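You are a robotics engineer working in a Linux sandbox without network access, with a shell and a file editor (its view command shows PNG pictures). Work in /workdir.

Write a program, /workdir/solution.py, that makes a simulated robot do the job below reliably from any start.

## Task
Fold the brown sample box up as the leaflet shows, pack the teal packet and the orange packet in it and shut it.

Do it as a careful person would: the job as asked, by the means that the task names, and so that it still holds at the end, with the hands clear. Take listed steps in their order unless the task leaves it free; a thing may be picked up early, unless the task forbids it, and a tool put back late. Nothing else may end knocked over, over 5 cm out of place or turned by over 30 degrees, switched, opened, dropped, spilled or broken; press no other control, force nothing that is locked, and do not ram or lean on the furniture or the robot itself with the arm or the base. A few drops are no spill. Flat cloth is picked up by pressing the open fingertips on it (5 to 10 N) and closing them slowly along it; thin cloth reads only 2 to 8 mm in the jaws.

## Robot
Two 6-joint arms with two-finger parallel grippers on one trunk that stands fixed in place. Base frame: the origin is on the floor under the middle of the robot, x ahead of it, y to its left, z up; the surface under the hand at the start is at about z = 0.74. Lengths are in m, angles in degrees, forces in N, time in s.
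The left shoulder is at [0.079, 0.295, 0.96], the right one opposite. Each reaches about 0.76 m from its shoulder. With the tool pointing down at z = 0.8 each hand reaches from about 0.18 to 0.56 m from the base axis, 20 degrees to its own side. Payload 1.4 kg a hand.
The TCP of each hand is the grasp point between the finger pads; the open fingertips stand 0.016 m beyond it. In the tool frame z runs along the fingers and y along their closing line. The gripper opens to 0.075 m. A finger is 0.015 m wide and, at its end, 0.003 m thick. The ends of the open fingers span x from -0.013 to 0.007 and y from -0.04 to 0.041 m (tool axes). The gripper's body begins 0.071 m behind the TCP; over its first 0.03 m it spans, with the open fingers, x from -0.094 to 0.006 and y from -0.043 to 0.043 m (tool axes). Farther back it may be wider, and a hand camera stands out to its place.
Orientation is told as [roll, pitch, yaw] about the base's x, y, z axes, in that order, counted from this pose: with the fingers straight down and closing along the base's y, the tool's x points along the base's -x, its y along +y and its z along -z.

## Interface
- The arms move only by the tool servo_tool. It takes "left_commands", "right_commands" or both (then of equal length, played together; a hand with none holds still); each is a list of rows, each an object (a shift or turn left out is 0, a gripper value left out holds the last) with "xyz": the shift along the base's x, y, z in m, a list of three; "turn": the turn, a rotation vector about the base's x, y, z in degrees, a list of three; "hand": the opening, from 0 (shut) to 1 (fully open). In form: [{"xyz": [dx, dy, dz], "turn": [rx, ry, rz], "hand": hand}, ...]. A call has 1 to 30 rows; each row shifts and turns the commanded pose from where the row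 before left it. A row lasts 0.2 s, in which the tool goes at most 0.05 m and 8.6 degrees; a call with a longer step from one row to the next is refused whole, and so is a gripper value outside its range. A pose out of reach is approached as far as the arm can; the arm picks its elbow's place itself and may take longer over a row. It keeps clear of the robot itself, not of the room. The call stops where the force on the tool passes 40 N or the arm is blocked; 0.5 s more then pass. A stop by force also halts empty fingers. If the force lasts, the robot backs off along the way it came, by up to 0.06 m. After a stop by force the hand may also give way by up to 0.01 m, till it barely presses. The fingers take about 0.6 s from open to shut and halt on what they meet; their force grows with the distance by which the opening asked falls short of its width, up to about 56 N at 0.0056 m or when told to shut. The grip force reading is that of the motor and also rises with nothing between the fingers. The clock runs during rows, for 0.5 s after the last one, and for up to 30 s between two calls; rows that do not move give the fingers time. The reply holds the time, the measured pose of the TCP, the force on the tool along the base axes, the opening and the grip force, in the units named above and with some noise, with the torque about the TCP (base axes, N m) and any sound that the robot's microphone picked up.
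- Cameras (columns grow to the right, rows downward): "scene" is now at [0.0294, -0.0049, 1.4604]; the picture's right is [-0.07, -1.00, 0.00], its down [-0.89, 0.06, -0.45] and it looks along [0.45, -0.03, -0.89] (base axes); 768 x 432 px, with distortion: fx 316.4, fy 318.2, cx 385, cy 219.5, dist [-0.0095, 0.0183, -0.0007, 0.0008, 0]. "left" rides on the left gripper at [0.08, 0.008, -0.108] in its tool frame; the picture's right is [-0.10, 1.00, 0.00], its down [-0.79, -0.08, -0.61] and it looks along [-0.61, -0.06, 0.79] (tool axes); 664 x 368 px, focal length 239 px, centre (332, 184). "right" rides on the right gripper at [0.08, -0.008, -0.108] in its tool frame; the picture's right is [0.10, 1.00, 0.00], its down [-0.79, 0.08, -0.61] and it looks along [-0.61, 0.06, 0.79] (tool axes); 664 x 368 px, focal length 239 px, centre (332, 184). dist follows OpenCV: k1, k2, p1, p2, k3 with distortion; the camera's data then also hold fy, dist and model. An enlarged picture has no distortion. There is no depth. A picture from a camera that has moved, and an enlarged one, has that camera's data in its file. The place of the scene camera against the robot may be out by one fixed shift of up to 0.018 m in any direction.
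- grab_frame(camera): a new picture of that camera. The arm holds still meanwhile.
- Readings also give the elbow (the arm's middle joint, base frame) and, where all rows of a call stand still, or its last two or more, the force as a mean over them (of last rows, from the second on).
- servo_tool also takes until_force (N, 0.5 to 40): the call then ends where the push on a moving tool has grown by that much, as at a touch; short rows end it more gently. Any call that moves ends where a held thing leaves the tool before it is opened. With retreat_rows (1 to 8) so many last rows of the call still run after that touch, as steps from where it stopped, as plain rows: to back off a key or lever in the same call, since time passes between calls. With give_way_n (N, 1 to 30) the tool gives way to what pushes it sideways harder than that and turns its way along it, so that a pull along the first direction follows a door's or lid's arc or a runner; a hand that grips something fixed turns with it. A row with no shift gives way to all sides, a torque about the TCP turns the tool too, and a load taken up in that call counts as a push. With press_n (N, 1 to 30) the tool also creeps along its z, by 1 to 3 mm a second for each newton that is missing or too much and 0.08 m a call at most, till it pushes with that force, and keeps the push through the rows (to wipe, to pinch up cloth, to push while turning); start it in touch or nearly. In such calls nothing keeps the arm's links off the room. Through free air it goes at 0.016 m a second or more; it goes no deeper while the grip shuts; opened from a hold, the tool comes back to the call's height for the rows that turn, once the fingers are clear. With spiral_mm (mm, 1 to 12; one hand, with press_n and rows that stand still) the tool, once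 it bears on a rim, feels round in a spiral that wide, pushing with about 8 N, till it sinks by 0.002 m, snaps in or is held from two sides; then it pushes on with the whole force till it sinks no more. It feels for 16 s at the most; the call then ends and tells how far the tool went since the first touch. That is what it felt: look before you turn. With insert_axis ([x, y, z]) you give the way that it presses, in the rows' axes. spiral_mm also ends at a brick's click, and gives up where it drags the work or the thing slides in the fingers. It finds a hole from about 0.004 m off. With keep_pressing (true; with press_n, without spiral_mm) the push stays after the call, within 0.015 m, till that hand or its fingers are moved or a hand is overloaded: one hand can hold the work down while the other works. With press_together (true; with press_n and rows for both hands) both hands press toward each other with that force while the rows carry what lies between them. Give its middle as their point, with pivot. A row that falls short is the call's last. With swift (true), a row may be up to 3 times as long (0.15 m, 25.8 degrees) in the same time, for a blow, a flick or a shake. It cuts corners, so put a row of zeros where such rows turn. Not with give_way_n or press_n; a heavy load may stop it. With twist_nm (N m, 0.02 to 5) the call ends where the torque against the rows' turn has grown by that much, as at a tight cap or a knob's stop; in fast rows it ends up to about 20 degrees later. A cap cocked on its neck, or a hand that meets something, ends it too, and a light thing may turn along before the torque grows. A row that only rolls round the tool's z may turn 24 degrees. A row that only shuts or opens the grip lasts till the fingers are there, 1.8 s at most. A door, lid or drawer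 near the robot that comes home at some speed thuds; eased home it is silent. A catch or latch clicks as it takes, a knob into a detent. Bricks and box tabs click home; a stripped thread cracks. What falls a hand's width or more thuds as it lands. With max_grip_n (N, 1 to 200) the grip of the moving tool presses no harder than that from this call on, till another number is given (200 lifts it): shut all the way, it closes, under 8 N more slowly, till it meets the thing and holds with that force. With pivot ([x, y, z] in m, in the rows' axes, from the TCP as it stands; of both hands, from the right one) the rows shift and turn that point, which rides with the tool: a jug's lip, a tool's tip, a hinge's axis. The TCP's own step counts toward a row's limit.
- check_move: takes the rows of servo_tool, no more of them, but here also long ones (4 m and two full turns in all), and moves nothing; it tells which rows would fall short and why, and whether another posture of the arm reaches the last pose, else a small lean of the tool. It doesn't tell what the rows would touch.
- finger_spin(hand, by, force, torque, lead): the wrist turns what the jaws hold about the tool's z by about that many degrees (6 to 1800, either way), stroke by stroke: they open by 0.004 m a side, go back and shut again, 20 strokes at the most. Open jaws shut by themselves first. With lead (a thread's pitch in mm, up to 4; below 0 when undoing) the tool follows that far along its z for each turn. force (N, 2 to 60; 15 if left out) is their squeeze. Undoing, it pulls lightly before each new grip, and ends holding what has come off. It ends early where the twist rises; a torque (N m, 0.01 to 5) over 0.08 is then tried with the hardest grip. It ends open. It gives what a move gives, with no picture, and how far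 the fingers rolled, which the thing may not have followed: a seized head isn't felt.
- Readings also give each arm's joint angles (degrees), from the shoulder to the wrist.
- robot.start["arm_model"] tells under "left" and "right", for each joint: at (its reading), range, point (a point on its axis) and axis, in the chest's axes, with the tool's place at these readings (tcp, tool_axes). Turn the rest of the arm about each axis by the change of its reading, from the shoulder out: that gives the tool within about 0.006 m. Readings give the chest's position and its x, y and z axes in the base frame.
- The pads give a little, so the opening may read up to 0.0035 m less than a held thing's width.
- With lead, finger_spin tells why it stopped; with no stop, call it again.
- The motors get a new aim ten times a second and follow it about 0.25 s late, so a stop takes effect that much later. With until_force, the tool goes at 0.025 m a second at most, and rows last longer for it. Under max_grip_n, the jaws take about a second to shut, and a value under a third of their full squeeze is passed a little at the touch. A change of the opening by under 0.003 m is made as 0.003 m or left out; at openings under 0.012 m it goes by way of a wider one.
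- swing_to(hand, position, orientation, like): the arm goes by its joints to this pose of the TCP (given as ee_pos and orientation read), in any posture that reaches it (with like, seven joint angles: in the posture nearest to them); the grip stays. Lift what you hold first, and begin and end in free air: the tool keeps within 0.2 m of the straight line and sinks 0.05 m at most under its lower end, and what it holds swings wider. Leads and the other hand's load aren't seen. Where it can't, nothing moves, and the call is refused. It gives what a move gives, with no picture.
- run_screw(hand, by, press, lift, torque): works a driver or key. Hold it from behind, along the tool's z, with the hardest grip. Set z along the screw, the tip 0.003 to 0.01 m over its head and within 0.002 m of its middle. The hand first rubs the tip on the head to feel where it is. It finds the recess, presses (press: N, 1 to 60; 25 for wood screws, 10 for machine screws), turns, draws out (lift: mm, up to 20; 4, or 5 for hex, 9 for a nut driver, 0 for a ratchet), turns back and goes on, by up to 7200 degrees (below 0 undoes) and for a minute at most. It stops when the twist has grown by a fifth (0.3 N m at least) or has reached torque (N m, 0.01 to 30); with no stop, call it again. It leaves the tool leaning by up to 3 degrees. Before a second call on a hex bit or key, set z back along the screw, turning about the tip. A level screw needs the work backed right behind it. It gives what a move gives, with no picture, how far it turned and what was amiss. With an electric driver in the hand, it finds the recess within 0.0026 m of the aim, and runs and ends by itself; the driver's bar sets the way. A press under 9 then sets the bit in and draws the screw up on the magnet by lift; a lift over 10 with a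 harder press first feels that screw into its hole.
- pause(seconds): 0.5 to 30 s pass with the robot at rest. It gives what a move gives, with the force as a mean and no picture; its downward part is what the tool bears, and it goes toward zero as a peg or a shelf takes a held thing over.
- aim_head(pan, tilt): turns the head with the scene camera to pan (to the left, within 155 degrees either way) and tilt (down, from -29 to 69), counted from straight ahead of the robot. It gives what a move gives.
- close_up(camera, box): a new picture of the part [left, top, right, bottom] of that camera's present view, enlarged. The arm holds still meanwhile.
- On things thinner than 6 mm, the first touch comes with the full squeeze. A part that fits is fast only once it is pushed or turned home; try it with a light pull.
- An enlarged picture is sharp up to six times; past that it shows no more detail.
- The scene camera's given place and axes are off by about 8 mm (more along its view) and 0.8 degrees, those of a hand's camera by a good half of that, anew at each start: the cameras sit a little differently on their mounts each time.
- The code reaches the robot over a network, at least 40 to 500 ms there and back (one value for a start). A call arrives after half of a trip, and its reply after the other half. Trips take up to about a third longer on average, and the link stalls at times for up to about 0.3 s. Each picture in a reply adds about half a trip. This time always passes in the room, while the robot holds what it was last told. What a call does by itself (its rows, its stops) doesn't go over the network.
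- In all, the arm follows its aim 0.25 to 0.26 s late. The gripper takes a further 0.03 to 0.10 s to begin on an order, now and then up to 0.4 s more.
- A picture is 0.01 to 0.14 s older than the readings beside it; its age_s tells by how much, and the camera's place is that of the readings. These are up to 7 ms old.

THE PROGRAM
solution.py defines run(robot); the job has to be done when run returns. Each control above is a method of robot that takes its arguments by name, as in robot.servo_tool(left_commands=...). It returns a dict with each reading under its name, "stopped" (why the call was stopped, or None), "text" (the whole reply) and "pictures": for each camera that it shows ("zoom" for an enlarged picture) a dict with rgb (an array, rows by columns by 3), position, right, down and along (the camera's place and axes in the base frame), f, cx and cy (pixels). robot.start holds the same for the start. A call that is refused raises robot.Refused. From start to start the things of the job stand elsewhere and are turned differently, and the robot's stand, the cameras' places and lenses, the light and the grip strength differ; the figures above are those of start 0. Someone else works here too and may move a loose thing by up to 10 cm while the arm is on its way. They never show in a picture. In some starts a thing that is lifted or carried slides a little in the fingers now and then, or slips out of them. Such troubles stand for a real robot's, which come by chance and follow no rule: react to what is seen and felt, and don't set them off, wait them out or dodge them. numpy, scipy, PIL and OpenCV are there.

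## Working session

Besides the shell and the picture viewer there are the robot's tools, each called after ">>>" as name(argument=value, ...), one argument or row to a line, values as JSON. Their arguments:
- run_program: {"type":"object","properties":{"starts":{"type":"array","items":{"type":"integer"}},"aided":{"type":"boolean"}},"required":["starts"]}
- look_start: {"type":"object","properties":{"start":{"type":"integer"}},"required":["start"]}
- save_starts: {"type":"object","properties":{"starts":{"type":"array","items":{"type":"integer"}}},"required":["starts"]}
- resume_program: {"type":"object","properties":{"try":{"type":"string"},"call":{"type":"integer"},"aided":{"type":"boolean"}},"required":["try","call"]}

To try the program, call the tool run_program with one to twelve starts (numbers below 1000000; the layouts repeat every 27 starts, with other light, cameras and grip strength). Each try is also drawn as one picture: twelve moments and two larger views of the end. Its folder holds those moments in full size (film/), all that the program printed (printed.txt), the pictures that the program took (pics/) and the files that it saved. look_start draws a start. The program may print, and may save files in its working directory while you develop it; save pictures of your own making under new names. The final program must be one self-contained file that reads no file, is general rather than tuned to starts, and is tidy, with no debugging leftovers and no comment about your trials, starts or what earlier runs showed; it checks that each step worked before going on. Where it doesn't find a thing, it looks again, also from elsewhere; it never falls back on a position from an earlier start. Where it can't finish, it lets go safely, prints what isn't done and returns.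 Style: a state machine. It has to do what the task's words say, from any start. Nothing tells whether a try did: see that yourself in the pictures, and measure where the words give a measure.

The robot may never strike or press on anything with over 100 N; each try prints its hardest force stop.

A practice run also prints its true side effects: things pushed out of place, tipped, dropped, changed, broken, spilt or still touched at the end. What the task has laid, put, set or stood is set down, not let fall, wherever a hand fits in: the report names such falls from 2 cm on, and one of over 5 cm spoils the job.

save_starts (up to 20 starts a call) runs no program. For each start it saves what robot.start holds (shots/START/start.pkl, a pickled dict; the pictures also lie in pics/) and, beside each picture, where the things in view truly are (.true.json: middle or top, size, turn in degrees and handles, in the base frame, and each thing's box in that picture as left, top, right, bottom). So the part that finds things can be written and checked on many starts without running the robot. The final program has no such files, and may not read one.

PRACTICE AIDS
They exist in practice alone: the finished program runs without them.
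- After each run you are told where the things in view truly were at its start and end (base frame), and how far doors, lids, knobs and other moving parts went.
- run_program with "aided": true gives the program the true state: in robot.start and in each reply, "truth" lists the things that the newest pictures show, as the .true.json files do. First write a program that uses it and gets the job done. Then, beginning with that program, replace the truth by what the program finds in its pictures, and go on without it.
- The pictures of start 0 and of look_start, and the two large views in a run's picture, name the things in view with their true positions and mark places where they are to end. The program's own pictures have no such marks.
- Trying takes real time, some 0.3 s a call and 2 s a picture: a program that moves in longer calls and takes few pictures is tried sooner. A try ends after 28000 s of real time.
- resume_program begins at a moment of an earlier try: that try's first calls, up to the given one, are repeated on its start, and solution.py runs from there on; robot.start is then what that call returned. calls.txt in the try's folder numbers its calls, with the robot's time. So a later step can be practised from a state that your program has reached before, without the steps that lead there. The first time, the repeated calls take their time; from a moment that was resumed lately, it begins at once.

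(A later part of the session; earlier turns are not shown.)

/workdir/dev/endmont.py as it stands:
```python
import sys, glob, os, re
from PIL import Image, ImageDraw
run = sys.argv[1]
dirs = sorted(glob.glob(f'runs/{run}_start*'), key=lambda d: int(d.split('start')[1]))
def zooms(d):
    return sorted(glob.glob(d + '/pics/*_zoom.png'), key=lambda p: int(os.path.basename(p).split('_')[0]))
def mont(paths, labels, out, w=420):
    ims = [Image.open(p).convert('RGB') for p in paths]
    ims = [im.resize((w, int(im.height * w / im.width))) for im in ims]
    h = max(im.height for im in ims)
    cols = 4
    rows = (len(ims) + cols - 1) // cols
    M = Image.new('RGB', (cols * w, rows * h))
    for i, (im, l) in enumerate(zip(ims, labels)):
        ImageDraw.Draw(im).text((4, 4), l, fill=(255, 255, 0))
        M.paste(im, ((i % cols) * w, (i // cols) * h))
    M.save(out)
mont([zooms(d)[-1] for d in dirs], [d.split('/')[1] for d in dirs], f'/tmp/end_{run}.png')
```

View /tmp/end_109.png

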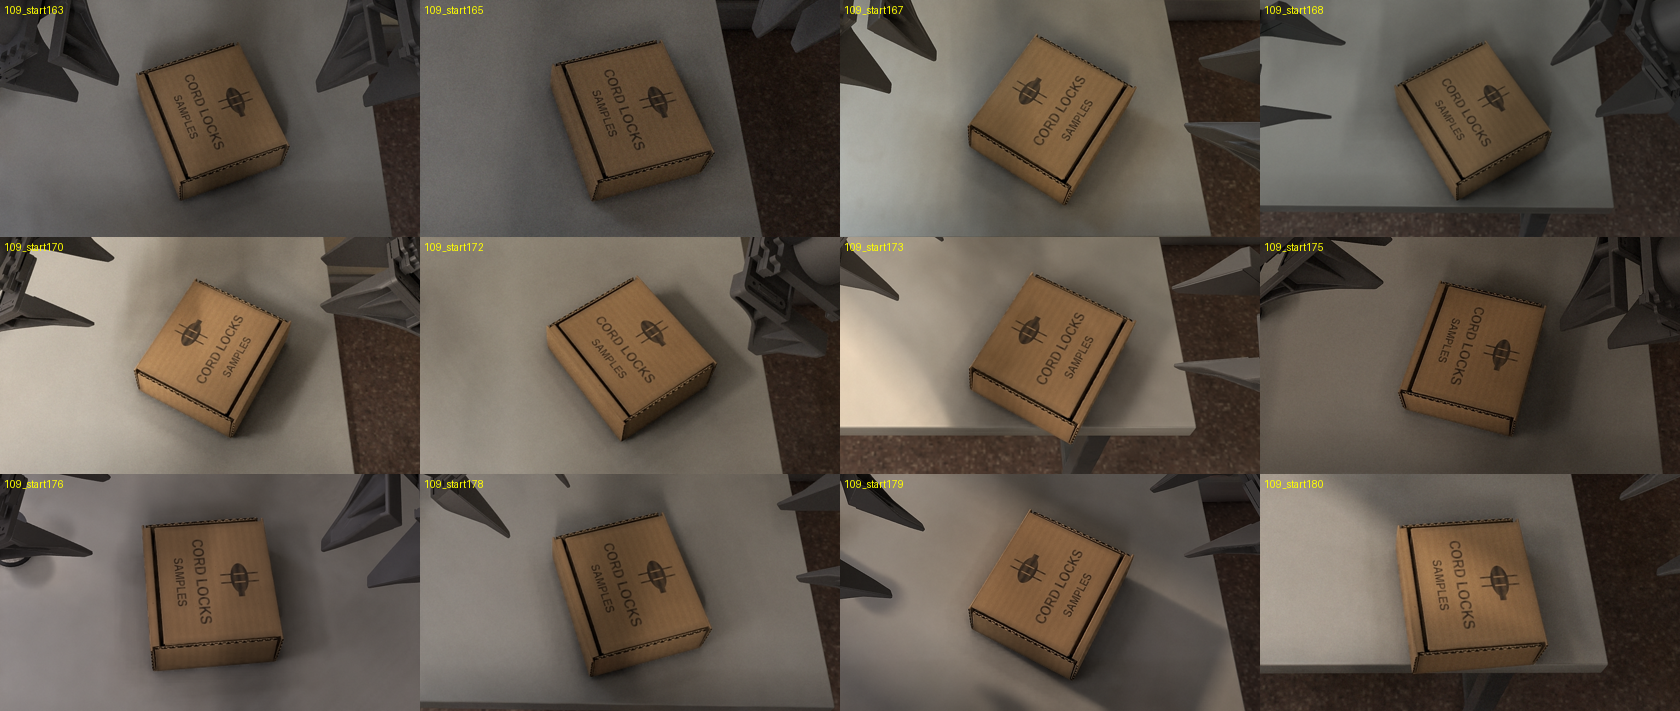

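View /tmp/pack_109.png

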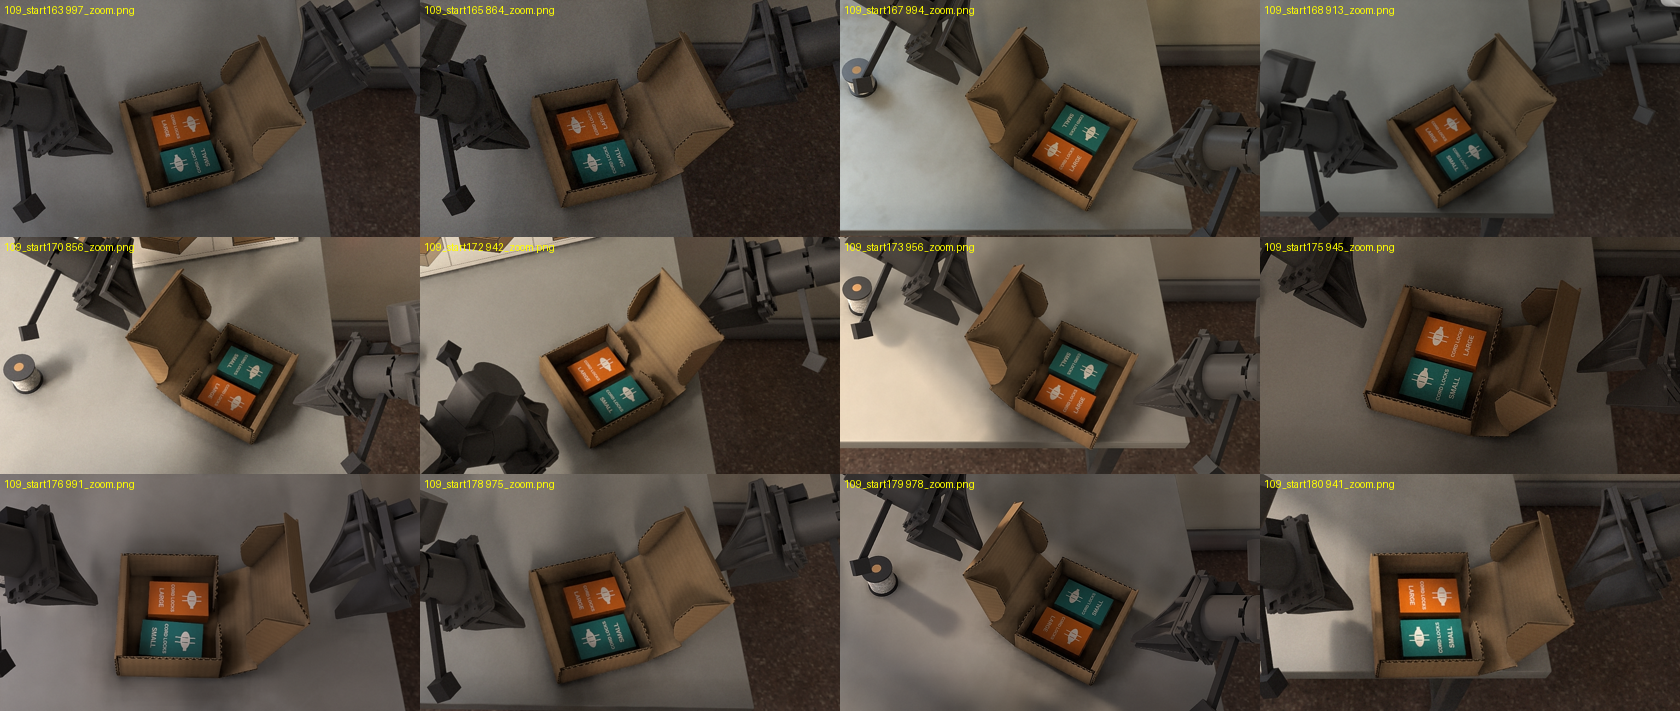

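>>> run_program(
  starts=[182,184,187],
)

```text
start 182: the program ran to its end; ended at 2143 s after 957 calls; force stops 0; side effects: none; picture: runs/110_start182/film.png
truly, at the start (base frame, m): brown sample box middle [0.476, -0.149, 0.741], turned -100.0 degrees; teal packet middle [0.585, 0.105, 0.749], turned 104.0 degrees; brown sample box inside top [0.478, -0.15, 0.743], turned -100.0 degrees; orange packet middle [0.398, 0.093, 0.749], turned -174.0 degrees; brown sample box right front ear middle [0.374, -0.229, 0.741], turned to -0.0 degrees (shut 90.0, open 0.0); brown sample box inner wall middle [0.338, -0.126, 0.741], turned to -0.0 degrees (shut 90.0, open 0.0); brown sample box wall top middle [0.364, -0.131, 0.741], turned to -0.0 degrees (shut 90.0, open 0.0); brown sample box front wall middle [0.391, -0.135, 0.741], turned to -0.0 degrees (shut 90.0, open 0.0); brown sample box right side middle [0.46, -0.244, 0.741], turned to -0.0 degrees (shut 90.0, open 0.0); brown sample box left front ear middle [0.405, -0.041, 0.741], turned to -0.0 degrees (shut 90.0, open 0.0); brown sample box right back ear middle [0.544, -0.258, 0.741], turned to 0.0 degrees (shut 90.0, open 0.0); brown sample box left side middle [0.492, -0.055, 0.741], turned to -0.0 degrees (shut 90.0, open 0.0); brown sample box back wall middle [0.56, -0.164, 0.741], turned to -0.0 degrees (shut 90.0, open 0.0); blue shorts middle [0.594, 0.48, 0.773], its own corners (two of the hem, then the upper outer ends) [[0.548, 0.491, 0.741], [0.557, 0.362, 0.741], [0.662, 0.362, 0.746], [0.687, 0.51, 0.742]], the middle of its top edge [0.614, 0.405, 0.741], 18% lying open; brown sample box left back ear middle [0.576, -0.069, 0.741], turned to 0.0 degrees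 (shut 90.0, open 0.0); brown sample box right lid wing middle [0.629, -0.261, 0.741], turned to 0.0 degrees (shut 90.0, open 0.0)
truly, at the end (base frame, m): brown sample box middle [0.422, -0.152, 0.741], turned -160.0 degrees; brown sample box right back ear middle [0.401, -0.222, 0.765], turned to 89.7 degrees (shut 90.0, open 0.0); brown sample box right lid wing middle [0.363, -0.178, 0.773], turned to 98.1 degrees (shut 90.0, open 0.0); brown sample box right side middle [0.355, -0.176, 0.766], turned to 90.3 degrees (shut 90.0, open 0.0); blue shorts middle [0.594, 0.48, 0.773], its own corners (two of the hem, then the upper outer ends) [[0.548, 0.491, 0.741], [0.557, 0.362, 0.741], [0.662, 0.362, 0.746], [0.687, 0.51, 0.742]], the middle of its top edge [0.614, 0.405, 0.741], 18% lying open; brown sample box back wall middle [0.444, -0.211, 0.766], turned to 87.4 degrees (shut 90.0, open 0.0); brown sample box lid middle [0.425, -0.158, 0.79], turned to 91.9 degrees (shut 90.0, open 0.0); brown sample box right front ear middle [0.363, -0.111, 0.765], turned to 89.6 degrees (shut 90.0, open 0.0)
truly, parts that move: brown sample box right front ear turns from 90 (shut) to 0 (open) degrees: -0 at the start, -27.8 to 153.6 on the way, 89.6 at the end; brown sample box inner wall turns from 90 (shut) to 0 (open) degrees: -0 at the start, -0.1 to 109.7 on the way, 99.4 at the end; brown sample box wall top turns from 90 (shut) to 0 (open) degrees: -0 at the start, -0 to 98.4 on the way, 79.6 at the end; brown sample box front wall turns from 90 (shut) to 0 (open) degrees: -0 at the start, -9 to 90.6 on the way, 89.5 at the end; brown sample box right side turns from 90 (shut) to 0 (open) degrees: -0 at the start, -0 to 148.2 on the way, 90.3 at the end; brown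 sample box left front ear turns from 90 (shut) to 0 (open) degrees: -0 at the start, -16.8 to 151 on the way, 89.6 at the end; brown sample box right back ear turns from 90 (shut) to 0 (open) degrees: 0 at the start, -27.8 to 152.3 on the way, 89.7 at the end; brown sample box left side turns from 90 (shut) to 0 (open) degrees: -0 at the start, -0 to 143.9 on the way, 89.1 at the end

start 184: the program ran to its end; ended at 2512 s after 1082 calls; force stops 0; side effects: none; picture: runs/110_start184/film.png
truly, at the start (base frame, m): brown sample box middle [0.385, -0.028, 0.741], turned -98.0 degrees; teal packet middle [0.303, 0.211, 0.749], turned 120.0 degrees; brown sample box inside top [0.386, -0.028, 0.743], turned -98.0 degrees; orange packet middle [0.445, 0.185, 0.749], turned 98.0 degrees; spool of white cord middle [0.45, 0.31, 0.763], turned 180.0 degrees; brown sample box left front ear middle [0.311, 0.078, 0.741], turned to -0.0 degrees (shut 90.0, open 0.0); brown sample box left side middle [0.397, 0.067, 0.741], turned to -0.0 degrees (shut 90.0, open 0.0); brown sample box left back ear middle [0.482, 0.055, 0.741], turned to 0.0 degrees (shut 90.0, open 0.0); brown sample box front wall middle [0.3, -0.017, 0.741], turned to -0.0 degrees (shut 90.0, open 0.0); brown sample box wall top middle [0.273, -0.013, 0.741], turned to -0.0 degrees (shut 90.0, open 0.0); brown sample box inner wall middle [0.246, -0.01, 0.741], turned to 0.0 degrees (shut 90.0, open 0.0); brown sample box back wall middle [0.47, -0.039, 0.741], turned to -0.0 degrees (shut 90.0, open 0.0); brown sample box left lid wing middle [0.563, 0.034, 0.741], turned to 0.0 degrees (shut 90.0, open 0.0); brown sample box right side middle [0.372, -0.123, 0.741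], turned to -0.0 degrees (shut 90.0, open 0.0); brown sample box right back ear middle [0.457, -0.134, 0.741], turned to 0.0 degrees (shut 90.0, open 0.0); brown sample box right front ear middle [0.286, -0.111, 0.741], turned to -0.0 degrees (shut 90.0, open 0.0)
truly, at the end (base frame, m): brown sample box middle [0.418, -0.052, 0.741], turned -161.0 degrees; blue shorts middle [0.494, 0.58, 0.773], its own corners (two of the hem, then the upper outer ends) [[0.449, 0.591, 0.741], [0.457, 0.462, 0.741], [0.562, 0.462, 0.746], [0.587, 0.611, 0.742]], the middle of its top edge [0.514, 0.505, 0.741], 18% lying open; spool of white cord middle [0.45, 0.31, 0.763], turned 180.0 degrees
truly, parts that move: brown sample box left front ear turns from 90 (shut) to 0 (open) degrees: -0 at the start, -36.3 to 151.1 on the way, 89.6 at the end; brown sample box left side turns from 90 (shut) to 0 (open) degrees: -0 at the start, -0 to 150.4 on the way, 89.8 at the end; brown sample box left back ear turns from 90 (shut) to 0 (open) degrees: 0 at the start, -36.9 to 152.6 on the way, 89.4 at the end; brown sample box front wall turns from 90 (shut) to 0 (open) degrees: -0 at the start, -9.3 to 90.6 on the way, 89.4 at the end; brown sample box wall top turns from 90 (shut) to 0 (open) degrees: -0 at the start, -0.9 to 97.4 on the way, 82.6 at the end; brown sample box inner wall turns from 90 (shut) to 0 (open) degrees: 0 at the start, -0.6 to 109.2 on the way, 96.5 at the end; brown sample box back wall turns from 90 (shut) to 0 (open) degrees: -0 at the start, -1.6 to 90.5 on the way, 87.4 at the end; brown sample box left lid wing turns from 90 (shut) to 0 (open) degrees: 0 at the start, 0 to 168.5 on the way, 99.9 at the end

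start 187: the program ran to its end; ended at 2378 s after 1080 calls; force stops 0; side effects: none; picture: runs/110_start187/film.png
truly, at the start (base frame, m): brown sample box middle [0.315, 0.0, 0.741], turned -102.0 degrees; teal packet middle [0.275, 0.318, 0.749], turned -82.0 degrees; brown sample box inside top [0.316, 0.0, 0.743], turned -102.0 degrees; orange packet middle [0.517, 0.184, 0.749], turned 17.0 degrees; spool of white cord middle [0.4, 0.36, 0.763], turned 180.0 degrees; brown sample box left front ear middle [0.249, 0.112, 0.741], turned to -0.0 degrees (shut 90.0, open 0.0); brown sample box left side middle [0.334, 0.094, 0.741], turned to -0.0 degrees (shut 90.0, open 0.0); brown sample box left back ear middle [0.418, 0.076, 0.741], turned to 0.0 degrees (shut 90.0, open 0.0); brown sample box right back ear middle [0.378, -0.111, 0.741], turned to 0.0 degrees (shut 90.0, open 0.0); brown sample box right side middle [0.295, -0.093, 0.741], turned to -0.0 degrees (shut 90.0, open 0.0); brown sample box front wall middle [0.231, 0.018, 0.741], turned to -0.0 degrees (shut 90.0, open 0.0); brown sample box wall top middle [0.204, 0.024, 0.741], turned to -0.0 degrees (shut 90.0, open 0.0); brown sample box inner wall middle [0.177, 0.03, 0.741], turned to -0.0 degrees (shut 90.0, open 0.0); brown sample box right lid wing middle [0.462, -0.117, 0.741], turned to 0.0 degrees (shut 90.0, open 0.0); brown sample box right front ear middle [0.209, -0.075, 0.741], turned to -0.0 degrees (shut 90.0, open 0.0); brown sample box left lid wing middle [0.497, 0.048, 0.741], turned to 0.0 degrees (shut 90.0, open 0.0)
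truly, at the end (base frame, m): brown sample box middle [0.376, -0.01, 0.741], turned -154.0 degrees; spool of white cord middle [0.403, 0.362, 0.763], turned -178.0 degrees; blue shorts middle [0.444, 0.631, 0.773], its own corners (two of the hem, then the upper outer ends) [[0.399, 0.641, 0.741], [0.407, 0.512, 0.741], [0.512, 0.512, 0.746], [0.537, 0.661, 0.742]], the middle of its top edge [0.464, 0.555, 0.741], 18% lying open
truly, parts that move: brown sample box left front ear turns from 90 (shut) to 0 (open) degrees: -0 at the start, -32 to 155.8 on the way, 89.6 at the end; brown sample box left side turns from 90 (shut) to 0 (open) degrees: -0 at the start, -0 to 149.4 on the way, 90.2 at the end; brown sample box left back ear turns from 90 (shut) to 0 (open) degrees: 0 at the start, -32.6 to 157 on the way, 89.4 at the end; brown sample box right back ear turns from 90 (shut) to 0 (open) degrees: 0 at the start, -13 to 151.6 on the way, 89.5 at the end; brown sample box right side turns from 90 (shut) to 0 (open) degrees: -0 at the start, -0.1 to 142.5 on the way, 91.3 at the end; brown sample box front wall turns from 90 (shut) to 0 (open) degrees: -0 at the start, -1.7 to 90.7 on the way, 89.4 at the end; brown sample box wall top turns from 90 (shut) to 0 (open) degrees: -0 at the start, -0.1 to 98.5 on the way, 83.9 at the end; brown sample box inner wall turns from 90 (shut) to 0 (open) degrees: -0 at the start, -0 to 100 on the way, 95.2 at the end
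```

```bash
cd /workdir && python3 dev/endmont.py 110; python3 dev/packmont.py 110; for d in runs/110_start*; do echo "== $d"; cat $d/printed.txt | tail -30; done
```

```text
== runs/110_start182
== runs/110_start184
== runs/110_start187
```

View /tmp/end_110.png

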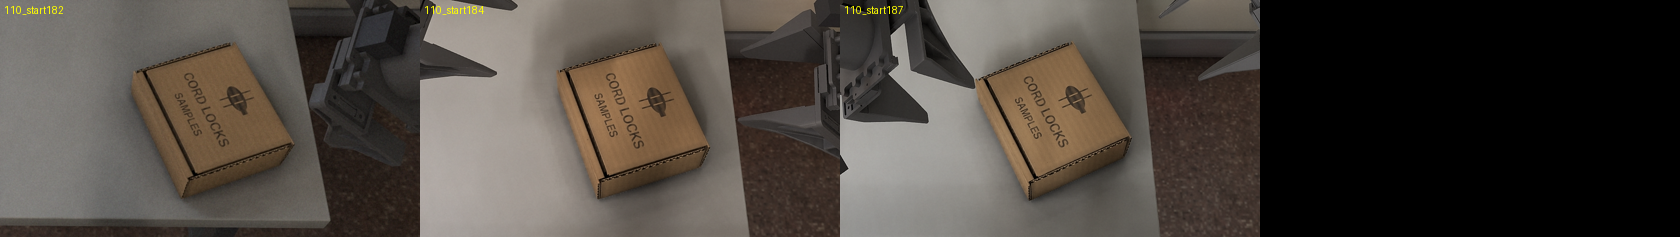

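View /tmp/pack_110.png

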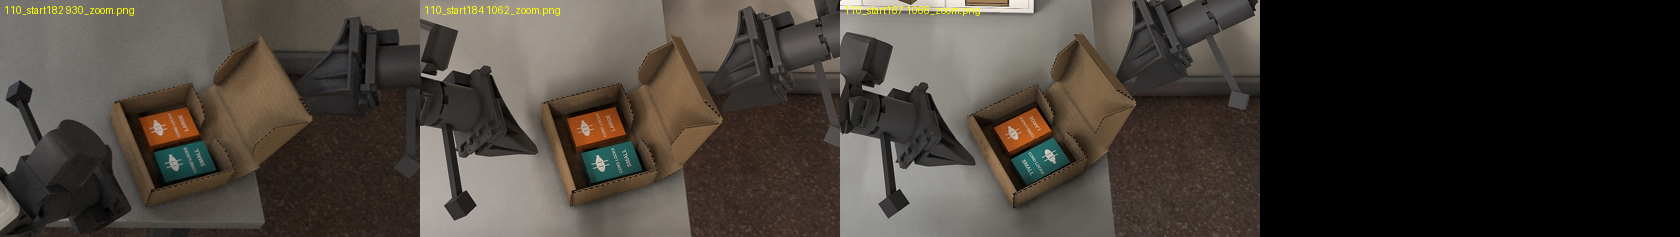

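```bash
cd /workdir && cmp solution.py solution_v9.py && echo same; wc -l solution.py; grep -nE "^(import|from) " solution.py; grep -nE "open\(|truth|pickle|np\.load|imread|imwrite|\.save\(|DEBUG|TODO" solution.py; echo ---; for d in runs/108_start* runs/109_start* runs/110_start*; do if [ -s $d/printed.txt ]; then echo "== $d"; cat $d/printed.txt; fi; done
```

```text
same
2672 solution.py
8:import itertools
9:import math
10:import re
11:from collections import Counter
12:from contextlib import suppress
14:import cv2
15:import numpy as np
16:from scipy.optimize import least_squares
17:from scipy.spatial import ConvexHull, cKDTree
18:from scipy.spatial.distance import cdist
19:from scipy.spatial.transform import Rotation
---
== runs/108_start164
lock_front: the tabs did not click home
== runs/108_start183
lock_front: the inner wall did not fold down
lock_front: the inner wall did not fold down
pack: the fingers did not close on the teal packet
== runs/108_start186
raise_back: the carton has moved
== runs/108_start188
square_wing: a move led out of reach
== runs/109_start163
second_side: there is no way to pinch the side-
second_side: there is no way to pinch the side-
== runs/109_start167
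pack: the fingers did not close on the orange packet
```

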